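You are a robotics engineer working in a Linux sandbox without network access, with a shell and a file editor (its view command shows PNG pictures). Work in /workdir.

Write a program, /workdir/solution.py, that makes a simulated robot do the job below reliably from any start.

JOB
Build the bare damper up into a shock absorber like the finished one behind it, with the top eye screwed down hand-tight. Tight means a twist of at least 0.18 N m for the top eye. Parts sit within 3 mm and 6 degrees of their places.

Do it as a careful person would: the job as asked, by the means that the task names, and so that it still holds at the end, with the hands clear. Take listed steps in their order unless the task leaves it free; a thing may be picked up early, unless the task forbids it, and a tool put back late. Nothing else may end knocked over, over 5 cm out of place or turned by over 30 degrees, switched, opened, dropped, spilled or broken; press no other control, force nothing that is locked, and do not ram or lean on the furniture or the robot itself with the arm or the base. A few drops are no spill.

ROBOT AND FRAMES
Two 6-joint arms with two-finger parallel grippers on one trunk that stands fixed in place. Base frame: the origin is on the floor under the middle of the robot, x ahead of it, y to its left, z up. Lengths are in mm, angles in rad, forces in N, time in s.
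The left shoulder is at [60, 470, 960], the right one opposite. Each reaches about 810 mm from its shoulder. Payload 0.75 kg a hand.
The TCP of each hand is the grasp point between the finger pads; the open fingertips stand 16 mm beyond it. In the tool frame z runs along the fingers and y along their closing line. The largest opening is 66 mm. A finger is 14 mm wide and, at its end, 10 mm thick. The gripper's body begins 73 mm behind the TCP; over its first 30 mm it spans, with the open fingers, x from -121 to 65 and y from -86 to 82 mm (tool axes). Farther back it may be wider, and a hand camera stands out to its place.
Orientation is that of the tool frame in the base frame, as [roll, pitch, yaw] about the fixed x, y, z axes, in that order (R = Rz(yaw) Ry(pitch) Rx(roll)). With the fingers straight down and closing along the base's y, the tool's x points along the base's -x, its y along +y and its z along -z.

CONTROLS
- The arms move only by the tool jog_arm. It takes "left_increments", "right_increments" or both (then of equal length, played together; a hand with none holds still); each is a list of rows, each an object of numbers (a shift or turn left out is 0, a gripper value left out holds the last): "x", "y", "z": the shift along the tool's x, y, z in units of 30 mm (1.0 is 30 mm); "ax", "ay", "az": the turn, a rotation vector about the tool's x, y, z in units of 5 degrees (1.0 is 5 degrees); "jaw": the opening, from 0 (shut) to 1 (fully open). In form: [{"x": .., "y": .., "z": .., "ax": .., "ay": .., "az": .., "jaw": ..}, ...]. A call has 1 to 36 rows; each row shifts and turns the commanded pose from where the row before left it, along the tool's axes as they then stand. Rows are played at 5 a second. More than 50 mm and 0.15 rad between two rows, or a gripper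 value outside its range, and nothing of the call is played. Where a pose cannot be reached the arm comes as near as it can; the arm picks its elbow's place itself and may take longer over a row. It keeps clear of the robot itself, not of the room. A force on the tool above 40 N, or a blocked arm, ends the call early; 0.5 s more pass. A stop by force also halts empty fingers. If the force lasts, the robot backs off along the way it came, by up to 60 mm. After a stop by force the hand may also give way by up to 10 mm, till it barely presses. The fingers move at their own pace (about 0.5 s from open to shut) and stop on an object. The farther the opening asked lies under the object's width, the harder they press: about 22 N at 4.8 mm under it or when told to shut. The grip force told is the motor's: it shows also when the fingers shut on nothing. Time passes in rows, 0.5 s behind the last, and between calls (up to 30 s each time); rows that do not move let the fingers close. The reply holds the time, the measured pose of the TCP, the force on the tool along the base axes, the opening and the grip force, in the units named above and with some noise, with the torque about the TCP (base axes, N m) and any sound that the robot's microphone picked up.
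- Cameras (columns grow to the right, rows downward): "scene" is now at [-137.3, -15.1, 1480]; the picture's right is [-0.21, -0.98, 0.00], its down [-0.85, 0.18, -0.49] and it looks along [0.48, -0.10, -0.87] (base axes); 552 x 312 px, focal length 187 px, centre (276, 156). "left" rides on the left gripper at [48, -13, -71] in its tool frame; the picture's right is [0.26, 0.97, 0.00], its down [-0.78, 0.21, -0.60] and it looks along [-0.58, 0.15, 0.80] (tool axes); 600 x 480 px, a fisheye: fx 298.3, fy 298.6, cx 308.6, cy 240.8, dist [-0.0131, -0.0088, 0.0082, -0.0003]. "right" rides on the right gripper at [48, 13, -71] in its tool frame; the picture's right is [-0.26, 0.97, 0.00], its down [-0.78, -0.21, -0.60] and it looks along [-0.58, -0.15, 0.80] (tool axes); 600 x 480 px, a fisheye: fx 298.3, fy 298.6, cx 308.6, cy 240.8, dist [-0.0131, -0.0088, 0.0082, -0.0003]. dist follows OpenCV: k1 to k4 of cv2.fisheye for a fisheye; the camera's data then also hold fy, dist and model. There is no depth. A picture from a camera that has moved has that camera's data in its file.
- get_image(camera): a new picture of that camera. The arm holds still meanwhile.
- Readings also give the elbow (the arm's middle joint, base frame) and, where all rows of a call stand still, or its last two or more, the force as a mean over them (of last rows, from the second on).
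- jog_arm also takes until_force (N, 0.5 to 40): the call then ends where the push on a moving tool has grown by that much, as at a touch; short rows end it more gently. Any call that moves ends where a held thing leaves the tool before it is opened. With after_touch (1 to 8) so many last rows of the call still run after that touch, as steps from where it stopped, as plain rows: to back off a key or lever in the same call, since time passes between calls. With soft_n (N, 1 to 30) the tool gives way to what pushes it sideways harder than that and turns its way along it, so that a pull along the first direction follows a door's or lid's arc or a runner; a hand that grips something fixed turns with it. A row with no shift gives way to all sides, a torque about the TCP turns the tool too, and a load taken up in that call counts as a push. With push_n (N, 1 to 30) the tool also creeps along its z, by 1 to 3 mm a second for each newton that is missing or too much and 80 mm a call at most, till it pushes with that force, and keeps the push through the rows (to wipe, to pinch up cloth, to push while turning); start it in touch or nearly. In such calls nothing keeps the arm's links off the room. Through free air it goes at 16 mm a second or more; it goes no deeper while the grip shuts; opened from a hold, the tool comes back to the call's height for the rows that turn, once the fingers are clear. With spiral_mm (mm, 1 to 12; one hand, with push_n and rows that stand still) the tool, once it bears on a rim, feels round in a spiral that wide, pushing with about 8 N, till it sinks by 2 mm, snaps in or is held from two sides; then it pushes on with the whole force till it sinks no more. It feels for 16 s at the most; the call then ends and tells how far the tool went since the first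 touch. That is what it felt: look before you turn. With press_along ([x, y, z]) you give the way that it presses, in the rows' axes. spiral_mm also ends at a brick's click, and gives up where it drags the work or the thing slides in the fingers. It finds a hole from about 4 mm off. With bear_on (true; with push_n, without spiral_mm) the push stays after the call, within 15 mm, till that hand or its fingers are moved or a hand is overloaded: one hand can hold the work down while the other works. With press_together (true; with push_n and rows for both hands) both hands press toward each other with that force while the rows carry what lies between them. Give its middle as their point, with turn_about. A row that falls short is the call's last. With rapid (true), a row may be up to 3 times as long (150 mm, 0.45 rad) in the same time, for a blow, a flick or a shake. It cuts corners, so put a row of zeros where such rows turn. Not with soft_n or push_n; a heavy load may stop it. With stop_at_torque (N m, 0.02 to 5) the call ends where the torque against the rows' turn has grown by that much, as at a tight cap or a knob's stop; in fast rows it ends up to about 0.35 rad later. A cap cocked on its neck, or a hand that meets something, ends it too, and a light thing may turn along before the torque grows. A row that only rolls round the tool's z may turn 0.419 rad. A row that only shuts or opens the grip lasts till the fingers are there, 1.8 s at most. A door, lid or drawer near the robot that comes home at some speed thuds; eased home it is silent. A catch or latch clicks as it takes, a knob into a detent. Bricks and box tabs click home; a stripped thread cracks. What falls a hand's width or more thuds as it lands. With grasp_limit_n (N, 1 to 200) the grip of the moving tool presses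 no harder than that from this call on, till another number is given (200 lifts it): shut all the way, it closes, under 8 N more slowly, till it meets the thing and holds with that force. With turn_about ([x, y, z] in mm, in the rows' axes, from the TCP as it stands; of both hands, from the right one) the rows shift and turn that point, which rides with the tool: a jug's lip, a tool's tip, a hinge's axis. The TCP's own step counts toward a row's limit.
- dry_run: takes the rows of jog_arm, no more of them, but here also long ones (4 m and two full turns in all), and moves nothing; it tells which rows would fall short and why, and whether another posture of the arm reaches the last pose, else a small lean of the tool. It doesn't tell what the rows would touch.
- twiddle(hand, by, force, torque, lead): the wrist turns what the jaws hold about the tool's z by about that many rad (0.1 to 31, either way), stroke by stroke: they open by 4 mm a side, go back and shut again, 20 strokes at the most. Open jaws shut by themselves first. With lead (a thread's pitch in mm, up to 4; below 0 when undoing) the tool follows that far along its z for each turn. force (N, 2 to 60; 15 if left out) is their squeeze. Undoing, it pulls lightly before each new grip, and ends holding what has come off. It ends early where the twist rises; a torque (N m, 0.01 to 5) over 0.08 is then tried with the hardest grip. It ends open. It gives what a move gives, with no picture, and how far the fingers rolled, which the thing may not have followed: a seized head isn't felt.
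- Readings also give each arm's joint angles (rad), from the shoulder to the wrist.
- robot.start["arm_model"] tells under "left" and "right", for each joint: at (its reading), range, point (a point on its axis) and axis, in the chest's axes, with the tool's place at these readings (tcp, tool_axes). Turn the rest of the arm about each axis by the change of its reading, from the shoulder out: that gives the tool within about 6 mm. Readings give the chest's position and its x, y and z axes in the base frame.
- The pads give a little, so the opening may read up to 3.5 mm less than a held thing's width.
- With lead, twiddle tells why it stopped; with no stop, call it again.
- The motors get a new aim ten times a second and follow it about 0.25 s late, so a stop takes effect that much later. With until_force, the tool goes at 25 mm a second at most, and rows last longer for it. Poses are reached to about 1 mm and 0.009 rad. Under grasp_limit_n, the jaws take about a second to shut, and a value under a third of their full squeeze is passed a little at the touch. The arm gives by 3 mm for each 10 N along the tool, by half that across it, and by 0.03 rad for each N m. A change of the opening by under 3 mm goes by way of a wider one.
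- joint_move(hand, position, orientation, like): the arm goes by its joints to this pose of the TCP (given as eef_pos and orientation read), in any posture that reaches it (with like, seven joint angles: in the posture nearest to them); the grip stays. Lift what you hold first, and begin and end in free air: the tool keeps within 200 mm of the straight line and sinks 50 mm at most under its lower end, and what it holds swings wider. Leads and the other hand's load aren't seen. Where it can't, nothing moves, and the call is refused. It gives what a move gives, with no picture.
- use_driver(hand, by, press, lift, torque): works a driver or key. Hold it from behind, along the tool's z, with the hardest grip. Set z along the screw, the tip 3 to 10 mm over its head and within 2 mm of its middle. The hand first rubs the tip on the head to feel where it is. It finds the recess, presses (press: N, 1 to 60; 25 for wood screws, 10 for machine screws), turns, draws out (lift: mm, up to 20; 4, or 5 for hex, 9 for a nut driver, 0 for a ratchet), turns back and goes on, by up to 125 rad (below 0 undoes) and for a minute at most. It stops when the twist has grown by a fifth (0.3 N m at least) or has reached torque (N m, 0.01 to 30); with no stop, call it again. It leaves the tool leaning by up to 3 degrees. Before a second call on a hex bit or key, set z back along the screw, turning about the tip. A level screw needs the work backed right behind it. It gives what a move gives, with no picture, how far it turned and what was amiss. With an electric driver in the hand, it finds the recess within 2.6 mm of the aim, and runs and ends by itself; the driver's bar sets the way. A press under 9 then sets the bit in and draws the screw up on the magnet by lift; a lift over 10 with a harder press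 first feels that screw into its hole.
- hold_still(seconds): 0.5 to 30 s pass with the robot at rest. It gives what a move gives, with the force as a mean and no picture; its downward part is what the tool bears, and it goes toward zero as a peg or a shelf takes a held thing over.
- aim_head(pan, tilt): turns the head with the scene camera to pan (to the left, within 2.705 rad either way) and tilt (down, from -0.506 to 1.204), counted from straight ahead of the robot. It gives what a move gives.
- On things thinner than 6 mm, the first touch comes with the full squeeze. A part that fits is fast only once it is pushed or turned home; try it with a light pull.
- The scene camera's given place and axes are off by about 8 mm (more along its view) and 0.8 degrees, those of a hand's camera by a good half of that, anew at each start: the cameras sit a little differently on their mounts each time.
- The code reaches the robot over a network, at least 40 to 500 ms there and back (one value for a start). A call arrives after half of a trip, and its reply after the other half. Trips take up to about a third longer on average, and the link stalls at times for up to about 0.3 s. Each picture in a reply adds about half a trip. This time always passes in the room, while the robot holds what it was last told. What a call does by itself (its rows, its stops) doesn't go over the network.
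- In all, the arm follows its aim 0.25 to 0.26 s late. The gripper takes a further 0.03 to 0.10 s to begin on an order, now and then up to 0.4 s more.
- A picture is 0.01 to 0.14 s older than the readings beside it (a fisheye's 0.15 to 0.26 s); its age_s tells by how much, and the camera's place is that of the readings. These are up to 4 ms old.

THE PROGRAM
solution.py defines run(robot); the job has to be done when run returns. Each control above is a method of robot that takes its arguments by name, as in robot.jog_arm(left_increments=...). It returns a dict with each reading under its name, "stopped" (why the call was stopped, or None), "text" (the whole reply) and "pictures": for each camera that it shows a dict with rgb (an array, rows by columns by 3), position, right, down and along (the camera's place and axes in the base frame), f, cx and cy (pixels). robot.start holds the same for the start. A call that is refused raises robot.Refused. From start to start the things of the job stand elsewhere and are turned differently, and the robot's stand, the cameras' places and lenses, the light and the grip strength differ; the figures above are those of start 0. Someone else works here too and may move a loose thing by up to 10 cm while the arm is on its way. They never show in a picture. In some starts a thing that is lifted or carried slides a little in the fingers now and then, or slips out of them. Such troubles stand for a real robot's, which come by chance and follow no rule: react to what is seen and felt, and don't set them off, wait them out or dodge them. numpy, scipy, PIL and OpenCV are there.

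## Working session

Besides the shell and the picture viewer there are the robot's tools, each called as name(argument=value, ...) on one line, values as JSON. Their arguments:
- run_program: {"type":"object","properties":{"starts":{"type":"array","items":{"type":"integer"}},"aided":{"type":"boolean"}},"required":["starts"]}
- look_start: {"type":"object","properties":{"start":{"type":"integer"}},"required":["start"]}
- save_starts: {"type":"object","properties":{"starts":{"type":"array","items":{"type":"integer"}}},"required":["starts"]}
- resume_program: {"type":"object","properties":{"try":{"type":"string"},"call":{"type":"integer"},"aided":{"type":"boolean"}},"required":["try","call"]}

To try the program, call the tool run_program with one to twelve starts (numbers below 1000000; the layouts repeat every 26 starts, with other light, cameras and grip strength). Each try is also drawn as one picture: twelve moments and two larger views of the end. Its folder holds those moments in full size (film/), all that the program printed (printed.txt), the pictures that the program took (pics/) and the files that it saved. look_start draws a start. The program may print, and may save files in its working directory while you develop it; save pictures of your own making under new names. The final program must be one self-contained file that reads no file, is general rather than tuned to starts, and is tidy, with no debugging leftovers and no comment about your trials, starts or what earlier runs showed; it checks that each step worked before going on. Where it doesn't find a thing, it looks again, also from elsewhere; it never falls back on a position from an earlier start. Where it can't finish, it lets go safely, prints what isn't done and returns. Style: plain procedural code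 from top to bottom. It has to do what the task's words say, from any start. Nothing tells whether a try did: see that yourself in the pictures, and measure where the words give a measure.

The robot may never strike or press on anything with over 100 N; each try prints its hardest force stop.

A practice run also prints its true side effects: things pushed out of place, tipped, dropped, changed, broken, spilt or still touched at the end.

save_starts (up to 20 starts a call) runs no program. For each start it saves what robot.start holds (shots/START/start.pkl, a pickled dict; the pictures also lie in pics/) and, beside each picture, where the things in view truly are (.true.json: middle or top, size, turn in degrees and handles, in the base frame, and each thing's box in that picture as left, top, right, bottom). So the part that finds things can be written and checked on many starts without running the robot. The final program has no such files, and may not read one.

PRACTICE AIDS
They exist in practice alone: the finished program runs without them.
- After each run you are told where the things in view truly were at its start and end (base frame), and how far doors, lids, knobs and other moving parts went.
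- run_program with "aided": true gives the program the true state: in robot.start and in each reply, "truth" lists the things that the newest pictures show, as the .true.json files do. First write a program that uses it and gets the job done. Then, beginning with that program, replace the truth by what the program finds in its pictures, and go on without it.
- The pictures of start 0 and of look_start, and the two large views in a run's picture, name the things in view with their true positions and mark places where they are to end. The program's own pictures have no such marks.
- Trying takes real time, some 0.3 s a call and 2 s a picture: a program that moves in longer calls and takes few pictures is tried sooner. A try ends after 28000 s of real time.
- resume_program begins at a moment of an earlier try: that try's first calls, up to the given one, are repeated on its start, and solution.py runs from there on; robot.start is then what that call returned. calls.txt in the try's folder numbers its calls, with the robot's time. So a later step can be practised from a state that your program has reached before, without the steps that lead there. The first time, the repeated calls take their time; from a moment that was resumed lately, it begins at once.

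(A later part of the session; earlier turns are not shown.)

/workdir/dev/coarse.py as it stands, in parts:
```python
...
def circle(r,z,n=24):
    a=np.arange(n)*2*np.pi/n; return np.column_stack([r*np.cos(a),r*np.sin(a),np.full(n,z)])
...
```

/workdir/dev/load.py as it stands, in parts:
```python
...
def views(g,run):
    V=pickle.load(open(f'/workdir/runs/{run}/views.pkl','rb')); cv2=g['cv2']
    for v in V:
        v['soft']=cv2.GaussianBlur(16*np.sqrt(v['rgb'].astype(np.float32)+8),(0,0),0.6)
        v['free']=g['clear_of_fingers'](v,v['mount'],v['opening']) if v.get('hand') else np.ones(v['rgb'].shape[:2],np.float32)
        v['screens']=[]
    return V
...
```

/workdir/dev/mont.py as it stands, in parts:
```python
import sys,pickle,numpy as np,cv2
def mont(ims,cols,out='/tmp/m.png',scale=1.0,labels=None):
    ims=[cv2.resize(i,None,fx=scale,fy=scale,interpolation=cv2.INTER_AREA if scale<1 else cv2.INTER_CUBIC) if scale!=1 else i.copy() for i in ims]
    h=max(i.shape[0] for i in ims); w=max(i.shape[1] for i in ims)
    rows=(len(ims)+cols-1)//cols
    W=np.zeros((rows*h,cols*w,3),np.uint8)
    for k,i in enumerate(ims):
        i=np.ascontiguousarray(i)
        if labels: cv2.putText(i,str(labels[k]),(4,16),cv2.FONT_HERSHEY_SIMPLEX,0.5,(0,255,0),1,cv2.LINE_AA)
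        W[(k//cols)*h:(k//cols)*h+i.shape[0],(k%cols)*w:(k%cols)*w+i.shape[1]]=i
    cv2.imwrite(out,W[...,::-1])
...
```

```bash
cd /workdir; cat > dev/lg.sh <<'E'
#!/bin/bash
# lg.sh run from_pattern [n]
sed -n "/$2/,\$p" /workdir/runs/$1/log.txt | grep -v "route" | cut -c1-170 | awk '/ picture /{printf "#%s ", $3; next} {print}' | sed -E 's/ +/ /g' | head -${3:-80}
E
chmod +x dev/lg.sh; dev/lg.sh 023_start0 "checkpoint top" 75
```

```text
382.0 checkpoint top eye call 129
382.0 === plan top eye 0.13 left 0.00 3.11
391.0 truth [('eye', [473.0, 217.0, 754.0], -169.0, 0)]
#36 391.0 close look top eye [ 2.37 1.52 -0.5 -0.1 -0.01 1.23] 0.73
394.6 truth [('eye', [473.0, 217.0, 754.0], -169.0, 0)]
#37 394.6 close look top eye [-0.14 -0.1 2.38 -0.14 -0.02 -0.53] 0.72
400.9 gripped top eye 20.80 21.90
406.5 truth [('eye', [377.0, 93.0, 971.0], 138.0, 1)]
#38 406.5 in hand top eye [-5.86 0.06 2.12 -0.19 11.81 1.25] [-5.54 -0.08 35.58] 0.64 20.80
406.5 damper left 0.66 [ 0.43 -0.16 1.09 -0.38 0.05 0.09]
420.7 === plan top eye 0.08 left 0.00 -48.38
425.9 truth [('eye', [471.0, 220.0, 754.0], 138.0, 0)]
#39 425.9 close look top eye [ 3.02 -1.16 -0.47 -0.15 0.01 -0.58] 0.75
430.3 truth [('eye', [471.0, 220.0, 754.0], 138.0, 0)]
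#40 430.3 close look top eye [ 1.2 0.45 1.08 -0.15 -0.04 -0.45] 0.75
436.6 gripped top eye 20.70 22.10
441.7 truth [('eye', [375.0, 92.0, 967.0], 138.0, 1)]
#41 441.7 in hand top eye [ 0.25 -0.07 -1.89 -0.22 -0.57 1.41] [ 1.01 0.07 41.76] 0.63 20.70
441.7 damper left 0.66 [-0.23 -0.68 1.28 -0.42 0. 0.09]
447.0 aimed [0.14 0.02]
447.0 aim foot [ 0.07 0.13 195.17] tip [ 0.19 -0.06] F [ 2.01 -0.25 2.8 ]
454.8 wiggled foot [ -0.92 -0.29 186.83] tip [0.04 0.07] F [-10.51 -0.71 5.6 ]
454.8 truth [('eye', [375.0, 92.0, 938.0], 137.0, 0)]
#42 454.8 in hand top eye [-6.47 -0.09 0.99 -0.32 11.64 -0.26] [-5.47 0.3 40.84] 0.68 20.70
454.8 seen foot [ 5.55 -0.06 187.82] tip [11.58 0.61] F [-10.51 -0.71 5.6 ]
458.6 truth [('eye', [374.0, 93.0, 954.0], 137.0, 0)]
#43 458.6 in hand top eye [-0.3 -0.23 -0.22 -0.22 0.47 -0.06] [-5.81 0.54 41. ] 0.60 20.70
458.6 damper left 0.66 [ 0.77 -0.68 0.51 -0.26 0.01 0.1 ]
472.9 === plan top eye 0.08 left 0.00 -48.92
477.9 truth [('eye', [466.0, 223.0, 754.0], 137.0, 0)]
#44 477.9 close look top eye [ 5.16 0.3 -0.98 -0.1 0.02 -1.16] 0.74
482.2 truth [('eye', [466.0, 223.0, 754.0], 137.0, 0)]
#45 482.2 close look top eye [-0.22 0.41 0.55 -0.15 -0.01 -0.16] 0.75
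488.4 gripped top eye 20.70 22.10
493.8 truth [('eye', [376.0, 91.0, 969.0], 138.0, 1)]
#46 493.8 in hand top eye [-6.44 -0.22 2.12 0.12 12.08 1.92] [-5.06 0.19 37.32] 0.63 20.70
493.8 damper left 0.67 [-0.45 0.45 1.53 -0.1 0.06 0.12]
506.9 === plan top eye 0.06 left 0.00 -24.28
512.2 truth [('eye', [461.0, 223.0, 754.0], 162.0, 0)]
#47 512.2 close look top eye [ 4.16 1.44 -1.4 -0.06 0.01 -0.99] 0.73
516.6 truth [('eye', [461.0, 223.0, 754.0], 162.0, 0)]
#48 516.6 close look top eye [ 0.48 0.76 1.03 0.07 -0.01 -0.46] 0.72
522.8 gripped top eye 20.60 21.90
528.2 truth [('eye', [379.0, 93.0, 969.0], 138.0, 1)]
#49 528.2 in hand top eye [-5.94 -0.23 1.82 0.12 11.55 1.84] [-6.43 0.2 38.02] 0.65 20.60
528.2 damper left 0.67 [ 0.06 0.54 0.06 -0.12 -0.06 0.08]
541.4 === plan top eye 0.06 left 0.00 -23.99
545.4 truth [('eye', [454.0, 225.0, 754.0], 162.0, 0)]
#50 545.4 close look top eye [ 7.24 -0.57 -1.29 -0.08 0.02 -1.2 ] 0.72
549.6 truth [('eye', [454.0, 225.0, 754.0], 162.0, 0)]
#51 549.6 close look top eye [ 0.25 0.09 1.54 -0.05 -0.06 -0.22] 0.71
555.8 gripped top eye 20.60 22.40
560.9 truth [('eye', [377.0, 94.0, 970.0], 138.0, 1)]
#52 560.9 in hand top eye [-5.45 -0.14 -0.02 0.16 11.56 1.87] [-5.9 0.13 38.14] 0.66 20.60
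560.9 damper left 0.66 [ 0.52 -0.87 1.33 -0.3 -0. 0.04]
573.6 === plan top eye 0.06 left 0.00 -23.70
577.5 truth [('eye', [450.0, 228.0, 754.0], 162.0, 0)]
#53 577.5 close look top eye [ 4.82 -1.77 -1.26 -0.1 0.02 -0.97] 0.73
581.8 truth [('eye', [450.0, 228.0, 754.0], 162.0, 0)]
#54 581.8 close look top eye [ 0.05 0.87 1.6 0.03 -0.08 -0.72] 0.72
588.4 gripped top eye 20.50 22.20
593.7 truth [('eye', [380.0, 95.0, 968.0], 138.0, 1)]
#55 593.7 in hand top eye [-6.44 -0.14 1.93 -0.23 12.09 1.17] [-5.62 0.12 39.16] 0.62 20.50
593.7 damper left 0.68 [-0.38 0.2 0.23 -0.08 0.02 0.06]
```

```bash
cd /workdir; dev/lg.sh 023_start13 "checkpoint spring" 120 | grep -v "down foot"
```

```text
200.3 checkpoint spring call 64
200.3 === plan spring 0.71 left 12.00 -36.00
205.5 truth [('spring', [478.0, 170.0, 787.0], 155.0, 0)]
#20 205.5 close look spring [ 0.73 1.26 1.76 -0.05 -0.03 7.22] 0.69
208.8 truth [('spring', [478.0, 170.0, 787.0], 155.0, 0)]
#21 208.8 close look spring [-0.59 -0.01 0.38 0.01 0.03 -8.61] 0.68
214.8 gripped spring 48.20 33.10
217.3 jog left {} stopped in row 9 (left hand): the held thing left the tool; the commanded pose is now the measured one {}
220.5 truth [('spring', [471.0, 177.0, 787.0], 153.0, 0)]
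#22 220.5 damper left 0.76 [-1.11 -1.4 1.55 -0.01 0.08 -0.06]
220.5 candidate spring [472.48 169.53 729.81] 138.51 1.36 0.70
220.5 candidate spring [488.63 162.8 729.48] 5.09 1.10 0.29
220.5 === plan spring 0.72 left 12.00 -36.00
224.5 truth [('spring', [471.0, 177.0, 787.0], 153.0, 0)]
#23 224.5 close look spring [ 0.62 0.34 1.28 -0.08 -0.06 18.4 ] 0.68
228.2 truth [('spring', [471.0, 177.0, 787.0], 153.0, 0)]
#24 228.2 close look spring [-0.61 0.35 0.41 -0.02 -0.02 -2.82] 0.68
233.9 gripped spring 48.10 32.80
239.3 truth [('spring', [411.0, 56.0, 1000.0], 138.0, 0)]
#25 239.3 in hand spring [-0.64 -0.11 0.2 0.06 0.22 -5.87] [19.84 0.22 93.57] 0.62 48.10
239.3 damper left 0.80 [ 0.47 0.46 -1.35 0.11 0.04 -0.03]
268.3 truth [('spring', [411.0, 56.0, 839.0], 138.0, 0)]
#26 268.3 damper left 0.80 [ 0.17 -0.33 0.15 0.08 0.05 0.04]
268.3 seat spring [ 0.35 -1.01 53.02 -0.27 0.03 95. ] 0.66
268.3 seat spring [ 0.36 -1. 53.05 -0.28 0.03 95.74] 0.66
268.3 checkpoint cap call 95
268.3 === plan cap 0.72 left 0.00 -36.00
275.2 truth [('cap', [349.0, 203.0, 739.0], -97.0, 0)]
#27 275.2 close look cap [ 0.28 -0.95 1.55 0. 0.04 0.17] 0.80
278.5 truth [('cap', [349.0, 203.0, 739.0], -97.0, 0)]
#28 278.5 close look cap [ 0.23 0.06 0.64 0.04 -0. -3.47] 0.76
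283.9 gripped cap 49.90 33.20
290.9 truth [('cap', [413.0, 57.0, 953.0], -111.0, 0)]
#29 290.9 in hand cap [-0.12 0.16 -0.14 0.08 -0.51 -0. ] [ 4.11 0.07 21.1 ] 0.79 49.90
290.9 damper left 0.65 [ 1.09 0.58 0.58 -0.06 -0.06 0.04]
295.4 aimed [ 1.13 -0.19]
295.4 aim foot [ 0.88 0.73 197.08] tip [0.25 0.04] F [ 6.19 -0.28 2.1 ]
303.0 wiggled foot [ -0.58 0.08 182.11] tip [-0.09 0.16] F [-7.18 0.19 -2.4 ]
303.0 truth [('cap', [410.0, 57.0, 918.0], -111.0, 1)]
#30 303.0 in hand cap [ 0.14 0.03 -0.08 0.02 -0.16 -0.05] [ 4.01 0.17 21.17] 0.78 49.90
303.0 seen foot [ -0.48 0.17 182.03] tip [0.03 0.27] F [-7.18 0.19 -2.4 ]
316.9 truth [('cap', [410.0, 56.0, 900.0], -110.0, 0)]
#31 316.9 damper left 0.67 [-0.02 0.04 0.19 -0.03 -0.04 -0.07]
316.9 seat cap [ 0.09 -0.15 162.42 -0.16 -0.45 -1.72] 0.82
316.9 seat cap [ 0.11 -0.06 162.48 -0.13 -0.52 -1.97] 0.82
316.9 checkpoint top eye call 113
316.9 === plan top eye 2.71 right 22.00 55.52
328.9 truth [('eye', [455.0, -71.0, 754.0], 56.0, 0)]
#32 328.9 close look top eye [-0.95 -0.67 -0.15 -0.23 0.09 -0.32] 0.67
332.8 truth [('eye', [455.0, -71.0, 754.0], 56.0, 0)]
#33 332.8 close look top eye [ 0.02 1.23 1.06 -0.25 0.08 -0.17] 0.62
338.4 gripped top eye 20.70 33.00
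345.8 truth [('eye', [413.0, 58.0, 950.0], 56.0, 2)]
#34 345.8 in hand top eye [-0.83 -0.04 -2.31 -0.52 0.92 -0.51] [13.47 -0.03 41.32] 0.55 20.70
345.8 damper right 0.60 [-1.32 -0.02 -0.68 0.2 -0.09 -0.02]
350.0 aimed [-0.14 -0.93]
350.0 aim foot [ -0.85 -0.4 192.84] tip [-0.4 -0.21] F [21.44 0.27 2.4 ]
357.8 wiggled foot [ -0.9 1.07 186.32] tip [0.35 0.18] F [14.61 0.38 6.4 ]
357.8 truth [('eye', [410.0, 57.0, 938.0], 56.0, 0)]
#35 357.8 in hand top eye [ 10.31 -1.38 2.35 -2.42 -19.97 -1.15] [ 3.05 -1.45 43.13] 0.54 20.70
357.8 seen foot [ 9.39 -0.36 188.73] tip [19.84 -2.48] F [14.61 0.38 6.4 ]
360.8 truth [('eye', [410.0, 56.0, 955.0], 56.0, 0)]
#36 360.8 in hand top eye [ 6.29 -0.17 -0.16 -0.12 -10.09 0.09] [-3.22 -1.72 43.59] 0.55 20.70
360.8 damper right 0.61 [-0.61 0.16 -0.1 -0.01 0.04 -0.07]
378.4 === plan top eye 2.20 right 22.00 48.74
385.4 truth [('eye', [486.0, -62.0, 741.0], -111.0, 91)]
#37 385.4 close look top eye [ 7.31 3.12 -0.17 -0.07 0.02 -0.06] 0.19
389.0 truth [('eye', [486.0, -62.0, 741.0], -111.0, 91)]
#38 389.0 damper right 0.82 [ 0.58 1.37 1.15 0.06 -0.12 0.07]
389.0 candidate top eye [482.98 -82.53 729.83] 51.25 1.00 0.56
389.0 candidate top eye [ 386.79 -151.71 730.11] -45.28 0.56 0.21
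389.0 candidate top eye [ 446.27 -211.91 730.02] -47.69 0.55 0.18
389.0 candidate top eye [427.83 -4.86 730.31] 81.33 0.55 0.33
389.0 candidate top eye [ 368.05 -132.84 730.05] 134.18 0.53 0.21
389.0 candidate top eye [ 419.65 -184.96 730.11] -47.06 0.52 0.21
389.0 === plan top eye 2.26 right 22.00 51.25
394.0 truth [('eye', [486.0, -62.0, 741.0], -111.0, 91)]
#39 394.0 close look top eye [ 1.34 -0.41 -1.23 0.02 -0.07 -8.03] 0.33
397.6 truth [('eye', [486.0, -62.0, 741.0], -111.0, 91)]
#40 397.6 damper right 0.73 [-0.16 1.13 0.15 0.16 0.04 -0. ]
397.6 candidate top eye [485.83 -82.81 729.62] 41.00 1.01 0.57
397.6 candidate top eye [462.19 -4.26 730.03] 2.07 0.63 0.02
397.6 candidate top eye [ 373.55 -134.01 730.12] 135.64 0.58 0.28
397.6 candidate top eye [ 397.43 -157.76 730.09] -44.97 0.56 0.24
397.6 candidate top eye [ 331.89 -101.62 729.94] 131.38 0.55 0.51
397.6 candidate top eye [ 465.2 -225.68 730.02] 133.77 0.54 0.22
397.6 === plan top eye 2.20 right 22.00 41.00
402.4 truth [('eye', [486.0, -62.0, 741.0], -111.0, 91)]
#41 402.4 close look top eye [ 3.11 2.58 -2.17 0.01 -0.07 -1.43] 0.37
405.8 truth [('eye', [486.0, -62.0, 741.0], -111.0, 91)]
#42 405.8 damper right 0.70 [-0.51 0.53 -0.26 0.19 0.15 -0.04]
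405.8 candidate top eye [485.67 -82.12 729.79] 44.89 1.02 0.56
405.8 candidate top eye [465.7 -9.59 729.94] 147.01 0.67 0.03
405.8 candidate top eye [ 374.66 -135.04 730.1 ] 135.92 0.59 0.27
405.8 candidate top eye [ 391.96 -152.3 730.1 ] -45.07 0.57 0.24
405.8 candidate top eye [ 463.01 -223.42 729.99] -46.30 0.56 0.22
405.8 candidate top eye [337.02 -99.9 730.43] 136.09 0.55 0.53
405.8 === plan top eye 2.20 right 22.00 44.89
410.7 truth [('eye', [486.0, -62.0, 741.0], -111.0, 91)]
#43 410.7 close look top eye [ 2.04 1.24 -1.9 -0.03 -0.06 -2.5 ] 0.35
413.9 truth [('eye', [486.0, -62.0, 741.0], -111.0, 91)]
#44 413.9 damper right 0.70 [-0.25 0.33 0.71 0.19 0.07 -0.05]
413.9 candidate top eye [485.84 -82.14 729.82] 47.12 1.02 0.57
413.9 candidate top eye [465.92 -8.14 730.02] 15.38 0.65 0.04
413.9 candidate top eye [ 394.05 -153.83 730.07] 135.35 0.59 0.24
413.9 candidate top eye [ 374.2 -134.22 729.96] 135.99 0.57 0.27
413.9 candidate top eye [ 465.83 -225.77 729.96] -46.27 0.55 0.22
413.9 candidate top eye [335.9 -98.45 730.55] 135.75 0.54 0.54
413.9 === plan top eye 2.22 right 22.00 47.12
418.6 truth [('eye', [486.0, -62.0, 741.0], -111.0, 91)]
#45 418.6 close look top eye [ 2.76 1.61 -1.89 -0.09 -0.07 -3.53] 0.35
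422.0 truth [('eye', [486.0, -62.0, 741.0], -111.0, 91)]
```

```bash
cd /workdir; cat > dev/vz.py <<'E'
# vz.py run:n,run:n ... [size] : crops about the in-hand area, raw and with overlay
import pickle,sys,cv2,numpy as np
ims=[]; cache={}
S=int(sys.argv[2]) if len(sys.argv)>2 else 200
for item in sys.argv[1].split(','):
    run,n=item.split(':'); V=cache.setdefault(run,None) or pickle.load(open(f'/workdir/runs/{run}/views.pkl','rb')); cache[run]=V
    v=V[int(n)]; c=v['marks'][0].mean(0) if v['marks'] else np.array([300,240]); x0=int(np.clip(c[0]-S/2,0,600-S)); y0=int(np.clip(c[1]-S/2,0,480-S)); k=400/S
    im=cv2.resize(v['rgb'][y0:y0+S,x0:x0+S],(400,400),interpolation=cv2.INTER_CUBIC); o=im.copy()
    for P in v['marks'][:1]:
        for u in P: cv2.circle(o,(int(((u[0]-x0+.5)*k-.5)*16),int(((u[1]-y0+.5)*k-.5)*16)),14,(0,255,0),-1,cv2.LINE_AA,4)
    im=im[::-1,::-1].copy(); cv2.putText(im,item,(5,20),0,.6,(255,255,0),2); ims.append(np.vstack([im,o[::-1,::-1]]))
cv2.imwrite('/tmp/m.png',np.hstack(ims)[...,::-1])
E
python3 dev/vz.py 023_start0:38,023_start0:41,023_start0:42,023_start13:34,023_start13:35 220
```

```text
(no output)
```

View /tmp/m.png

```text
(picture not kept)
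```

```bash
cd /workdir; for s in 7 16 22 25; do echo "== $s"; grep "===\|in hand top\|seen foot\|jog\|tighten\|friction\|HEARD\|felt\|seat top" runs/023_start$s/log.txt | cut -c1-130 | sed -E 's/ +/ /g'; done
```

```text
== 7
 79.5 === plan collar 0.55 right 12.00 72.00
135.2 seen foot [ -0.63 0.56 103.87] tip [-1. 0.05] F [-1.52 -1.13 2.2 ]
146.8 === plan bump stop 1.51 right 22.00 48.00
186.7 seen foot [ -0.38 0.1 180.69] tip [-2.5 0.03] F [-0.26 0.18 2.9 ]
204.2 === plan spring 0.09 right 0.00 48.00
256.5 === plan cap 0.40 right 0.00 24.00
299.0 seen foot [ -1. 0.95 181.22] tip [-0.43 0.13] F [-2.02 -0.14 1.3 ]
311.2 === plan top eye 1.14 right 22.00 49.52
335.2 in hand top eye [ 0.9 -0.13 0.1 -0.24 -0.33 -0.33] [14.28 -0.13 41.45] 0.64 20.60
348.3 in hand top eye [-1.21 -0.33 -0.08 -0.34 2.49 -0.66] [15.44 -0.46 41.07] 0.56 20.60
348.3 seen foot [ 4.09 1.92 193.08] tip [-0.93 -0.25] F [-0.15 0.38 11.8 ]
352.8 in hand top eye [ 0.23 0.18 0.1 0.24 -0.72 -0.02] [15.19 -0.28 41.08] 0.62 20.60
366.8 in hand top eye [-2.55 -0.23 0.2 -0.39 4.16 -0.57] [17.44 -0.47 39.86] 0.52 20.60
366.8 seen foot [ 4.37 1.43 193.85] tip [-2.14 -0.29] F [ 2.21 0.34 14. ]
371.1 in hand top eye [ 0.58 0.18 0.06 0.31 -1.08 0.18] [16.9 -0.31 40.08] 0.57 20.60
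385.0 in hand top eye [-1.03 0.38 1.02 0.55 0.81 0.01] [17.35 0.1 38.71] 0.47 20.60
385.0 seen foot [ -1.74 1.23 186.78] tip [-0.47 0.82] F [-3.03 -0.89 10.3 ]
393.5 in hand top eye [-0.73 0.36 0.41 1. 1.58 0.2 ] [17.8 0.48 38.01] 0.52 20.60
393.5 seen foot [ -1.78 0.65 186.12] tip [-1.34 1.04] F [-10.83 -0.75 10.4 ]
401.7 seat top eye [ -0.64 0.03 185.53 0.23 0.98 54.28] 0.68
401.7 seat top eye [ -1.02 -0.44 185.42 -0.74 3.09 54.43] 0.68
413.4 friction 0.07
523.5 jog right {'stop_at_torque': 0.22} stopped in row 15 (right hand): the torque grew by the amount asked; the commanded pose
525.1 tighten 0.54 0.37 0.08 20.90
526.7 tighten 0.58 0.51 0.08 20.90
538.3 seat top eye [ 0.02 0.65 180.07 0.07 -0.4 22.72] 0.68
538.3 seat top eye [ -0.06 0.61 180.13 0.14 -0.38 22.73] 0.68
== 16
 84.0 === plan collar 0.26 right 0.00 -48.00
142.5 seen foot [ 0.51 -0.27 105. ] tip [0.03 0.08] F [ 2.11 -0.49 1.5 ]
155.4 === plan bump stop 1.53 right 22.00 96.00
204.9 seen foot [ 0.24 0.19 182.84] tip [0.01 0.15] F [1.5 0.43 3.2 ]
223.0 === plan spring 0.47 right 12.00 60.00
290.1 === plan cap 0.06 right 0.00 36.00
345.2 seen foot [ -1. 0.02 182.76] tip [-5.18 0.46] F [1.31 0.63 2.5 ]
357.7 === plan top eye 1.51 right 32.00 38.84
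385.6 in hand top eye [-0.29 -0.46 -0.99 0.21 0.16 -0.57] [22.82 -0.29 40.52] 0.63 29.90
405.1 in hand top eye [ 0.12 4.92 0.83 7.85 -0.05 -0.09] [26.54 -0.12 37.2 ] 0.65 29.90
405.1 seen foot [ 3.33 1.23 193.4 ] tip [-5.81 0.23] F [0.83 1.16 9.8 ]
409.1 in hand top eye [-0.14 -0.23 -0.03 -0.05 0.13 0.08] [26.38 -0.26 37.37] 0.63 29.90
432.9 in hand top eye [-0.28 3.6 0.6 6.14 0.6 -0.19] [28.75 -0.49 34.59] 0.66 29.90
432.9 seen foot [ 3.42 0.24 193.19] tip [-4.08 -0.61] F [ 2.43 1.07 10.1 ]
441.5 in hand top eye [-1.75 4.59 1.8 8.99 2.61 -1.41] [30.62 -2.14 29.99] 0.72 29.80
441.5 seen foot [ 1.15 0.37 192.49] tip [-7.59 -2.48] F [ 7.01 0.3 16.4 ]
446.2 in hand top eye [-0.43 -0.7 0.77 -1.81 0.24 -1.13] [29.58 -2.55 30.09] 0.68 29.80
468.2 === plan top eye 1.77 right 32.00 54.81
496.7 in hand top eye [-0.25 -1.17 0.08 0.52 0.39 -0.76] [18.13 -0.25 38.44] 0.62 29.60
511.6 in hand top eye [-0.23 3.84 1.09 6.06 0.57 0.03] [20.78 -0.41 35.46] 0.66 29.70
511.6 seen foot [ 3.19 2.4 193.03] tip [-4.38 -0.32] F [3.65 0.89 6.3 ]
515.5 in hand top eye [-0.19 -0.24 -0.07 -0.06 0.34 0.3 ] [20.64 -0.6 35.66] 0.61 29.70
534.1 in hand top eye [-0.07 1.32 0.24 2.11 0.16 -0.03] [21.52 -0.66 34.66] 0.65 29.60
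534.1 seen foot [ 4.94 1.09 193.08] tip [-0.16 -0.29] F [ 0.67 -1.01 11.5 ]
538.2 in hand top eye [-0.17 -0.25 -0.03 -0.16 0.27 0.12] [21.35 -0.83 34.84] 0.64 29.60
552.3 in hand top eye [-0.11 1.32 0.03 2.15 0.29 -0.19] [22.33 -0.93 33.96] 0.66 29.60
552.3 seen foot [ 4.73 0.66 193.11] tip [-0.32 -0.1 ] F [ 1.53 -1.16 9.2 ]
556.4 in hand top eye [-0.13 -0.22 -0. -0.18 0.21 0.35] [22.17 -1.06 34.1 ] 0.64 29.60
578.3 === plan top eye 1.97 right 32.00 57.33
603.0 in hand top eye [-0.23 1.34 -0.62 0.92 0.14 -1.74] [15.76 -0.23 36.37] 0.61 30.10
627.1 in hand top eye [-0.45 1.58 0.2 2.63 0.82 0.52] [17. -0.64 35.34] 0.63 30.00
627.1 seen foot [ 4.41 0.99 193.45] tip [-0.41 -0.6 ] F [0.81 1.18 9.8 ]
631.0 in hand top eye [-0.03 -0.08 0.01 -0.13 0.03 -0.1 ] [16.93 -0.67 35.38] 0.63 30.00
653.7 in hand top eye [-0.19 1.03 0.13 1.47 0.45 0.55] [17.7 -0.84 34.68] 0.64 30.00
653.7 seen foot [ -0.93 -0.57 186.02] tip [-0.98 -0.6 ] F [-3.04 0.23 8.3 ]
662.1 in hand top eye [-0.04 1.5 1.23 1.62 0.04 -0.15] [18.17 -0.83 32.8 ] 0.68 29.90
662.1 seen foot [ -1.15 -0.13 185.92] tip [-0.97 -0.07] F [-10.68 0.17 10.6 ]
670.7 seat top eye [ -0.41 -0.32 185.68 0.24 0.46 134.93] 0.65
670.7 seat top eye [ -0.43 -0.27 185.69 0.33 0.34 134.89] 0.65
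683.6 friction 0.12
805.5 jog right {'stop_at_torque': 0.22} stopped in row 4 (right hand): the torque grew by the amount asked; the commanded pose 
807.1 tighten -1.09 0.39 0.12 20.70
808.8 tighten -1.04 0.44 0.12 20.70
810.4 tighten -0.99 0.50 0.12 20.70
812.1 tighten -0.94 0.56 0.12 20.70
824.1 seat top eye [ 0.2 -0.2 180.44 -0.16 -0.43 98.76] 0.69
824.1 seat top eye [ 0.2 -0.23 180.5 -0.23 -0.61 98.75] 0.69
== 22
 77.2 === plan collar 0.08 right 0.00 60.00
107.5 === plan collar 3.28 right 32.00 -12.00
151.7 seen foot [ -1.13 -0.7 105.73] tip [-4.56 -0.13] F [ 0.56 -0.95 2.5 ]
172.8 === plan bump stop 1.20 right 22.00 84.00
213.5 seen foot [ 0.04 1.09 180.94] tip [-0.29 -0. ] F [-0.48 1.17 1.4 ]
229.9 === plan spring 0.49 right 12.00 48.00
283.4 === plan cap 0.09 right 0.00 24.00
321.4 seen foot [ -0.37 0.92 181.48] tip [-0.26 -0.01] F [-1.61 -0.89 1.5 ]
332.6 === plan top eye 3.62 right 40.00 11.66
359.3 in hand top eye [-1.3 0.27 -0.02 0.64 2. -0.7 ] [25.8 -1.3 34.95] 0.64 29.70
375.8 in hand top eye [-1.78 4.49 1.27 7.44 3.01 0.59] [28.32 -2.97 30.98] 0.66 29.70
375.8 seen foot [ 0.71 1.27 193.1 ] tip [-5.89 -2.5 ] F [ 0.49 -0.36 9.7 ]
384.1 in hand top eye [-0.53 1.46 1.52 0.8 0.7 -0.11] [28.12 -3.34 28.85] 0.65 29.70
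384.1 seen foot [ -2.4 0.62 185.4 ] tip [-0.75 -0.35] F [-3.57 0.71 11.7 ]
396.2 seat top eye [ -0.29 0.08 185.84 0.6 -2.01 116.02] 0.66
396.2 seat top eye [ -0.42 0.4 185.95 1.21 -2.84 115.75] 0.66
407.6 friction 0.09
517.2 jog right {'stop_at_torque': 0.22} stopped in row 6 (right hand): the torque grew by the amount asked; the commanded pose 
518.7 tighten -0.73 0.44 0.09 20.60
520.1 tighten -0.68 0.44 0.09 20.60
521.5 tighten -0.63 0.48 0.09 20.60
522.9 tighten -0.58 0.64 0.09 20.60
534.0 seat top eye [ 0.54 0.01 180.38 0.02 -0.22 80.21] 0.67
534.0 seat top eye [ 0.53 -0.02 180.44 0. -0.36 80.28] 0.67
== 25
 80.7 === plan collar 0.08 right 0.00 48.00
102.1 === plan collar 0.28 right 0.00 36.00
146.8 seen foot [ -0.37 1.03 105.96] tip [-0.21 0.09] F [-0.11 -0.49 1.8 ]
158.8 === plan bump stop 0.15 right 0.00 12.00
199.0 seen foot [ -1.1 -0.32 179.96] tip [-0.02 0.34] F [-1.05 0.15 1. ]
218.3 === plan spring 2.27 right 40.00 48.00
284.8 === plan cap 0.41 right 0.00 156.00
337.8 seen foot [ -0.29 0.61 180.35] tip [-0.44 0.3 ] F [ 1.46 -0.32 2.1 ]
350.0 === plan top eye 0.91 right 22.00 72.73
377.6 in hand top eye [ 0.08 1.71 -0.62 0.42 -0.17 -1.6 ] [14.96 0.07 38.85] 0.65 30.00
391.2 in hand top eye [-0.57 2.83 0.67 4.61 0.97 0.48] [17.33 -0.43 37.13] 0.68 29.70
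391.2 seen foot [ 3.31 1.53 192.99] tip [-2.92 -0.23] F [-0.69 0.2 8.3 ]
395.5 in hand top eye [ 0.01 0.08 0.09 0.13 -0.04 0.26] [17.35 -0.41 37.02] 0.70 29.70
409.2 in hand top eye [-0.22 0.77 0.1 1.26 0.36 -0.03] [17.99 -0.62 36.57] 0.66 29.70
409.2 seen foot [ 6.35 0.33 193.57] tip [ 0.53 -0.18] F [ 0.98 -0.22 10.3 ]
413.2 in hand top eye [ 0.12 0.09 0.06 0.01 -0.19 0.07] [18.04 -0.5 36.48] 0.69 29.70
426.7 in hand top eye [-0.22 1.07 0.25 1.7 0.44 0.23] [18.86 -0.7 35.74] 0.65 29.70
426.7 seen foot [ 4.33 -0.09 193.25] tip [ 0.06 -0.33] F [ 2.9 -0.96 10.2 ]
430.8 in hand top eye [ 0.01 -0.11 -0.01 -0.11 -0.08 -0.19] [18.77 -0.7 35.81] 0.68 29.70
449.2 in hand top eye [-0.33 1.04 0.21 1.67 0.66 0.39] [19.56 -1.01 35.1 ] 0.63 29.70
449.2 seen foot [ 2.23 -0.42 192.75] tip [-0.14 -0.31] F [-1.28 -0.02 8.2 ]
457.8 in hand top eye [-0.19 2.86 0.79 4.67 0.36 0.26] [21.57 -1.16 32.91] 0.66 29.60
457.8 seen foot [ 2.32 0.08 193.41] tip [-3.04 -0.37] F [ 0.19 -1.79 12.7 ]
462.2 in hand top eye [-0.02 -0.27 -0.01 -0.3 0.04 -0.03] [21.36 -1.19 33.07] 0.68 29.60
481.6 === plan top eye 1.25 right 22.00 26.46
508.8 in hand top eye [-0.25 0.78 0.09 0.88 0.11 -0.27] [16.38 -0.25 41.23] 0.68 29.60
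522.4 in hand top eye [-0.51 5.01 1.51 8.35 0.79 -0.09] [20.38 -0.71 37.85] 0.65 29.60
522.4 seen foot [ 0.86 0.74 192.29] tip [-6.76 -0.56] F [-2.04 0.26 6.7 ]
531.0 in hand top eye [-0.22 2.52 1.55 1.15 0.41 -0.03] [21.7 -0.87 35.2 ] 0.63 29.70
531.0 seen foot [ -1.65 -0.13 185.79] tip [-0.85 -0.44] F [-1.29 0.62 12.1 ]
539.5 seat top eye [ -0.63 -0.53 185.91 -0.59 -1.15 137.87] 0.74
539.5 seat top eye [ -0.67 -0.55 186. -0.66 -1.42 137.9 ] 0.75
554.0 friction 0.08
683.0 jog right {'stop_at_torque': 0.22} stopped in row 5 (right hand): the torque grew by the amount asked; the commanded pose 
684.6 tighten -0.95 0.49 0.08 20.60
686.2 tighten -0.91 0.57 0.08 20.60
698.5 seat top eye [ 0.05 -0.53 180.6 -0.64 -0.61 102.05] 0.72
698.5 seat top eye [ 0.13 -0.56 180.66 -0.83 -0.82 102.1 ] 0.72
```

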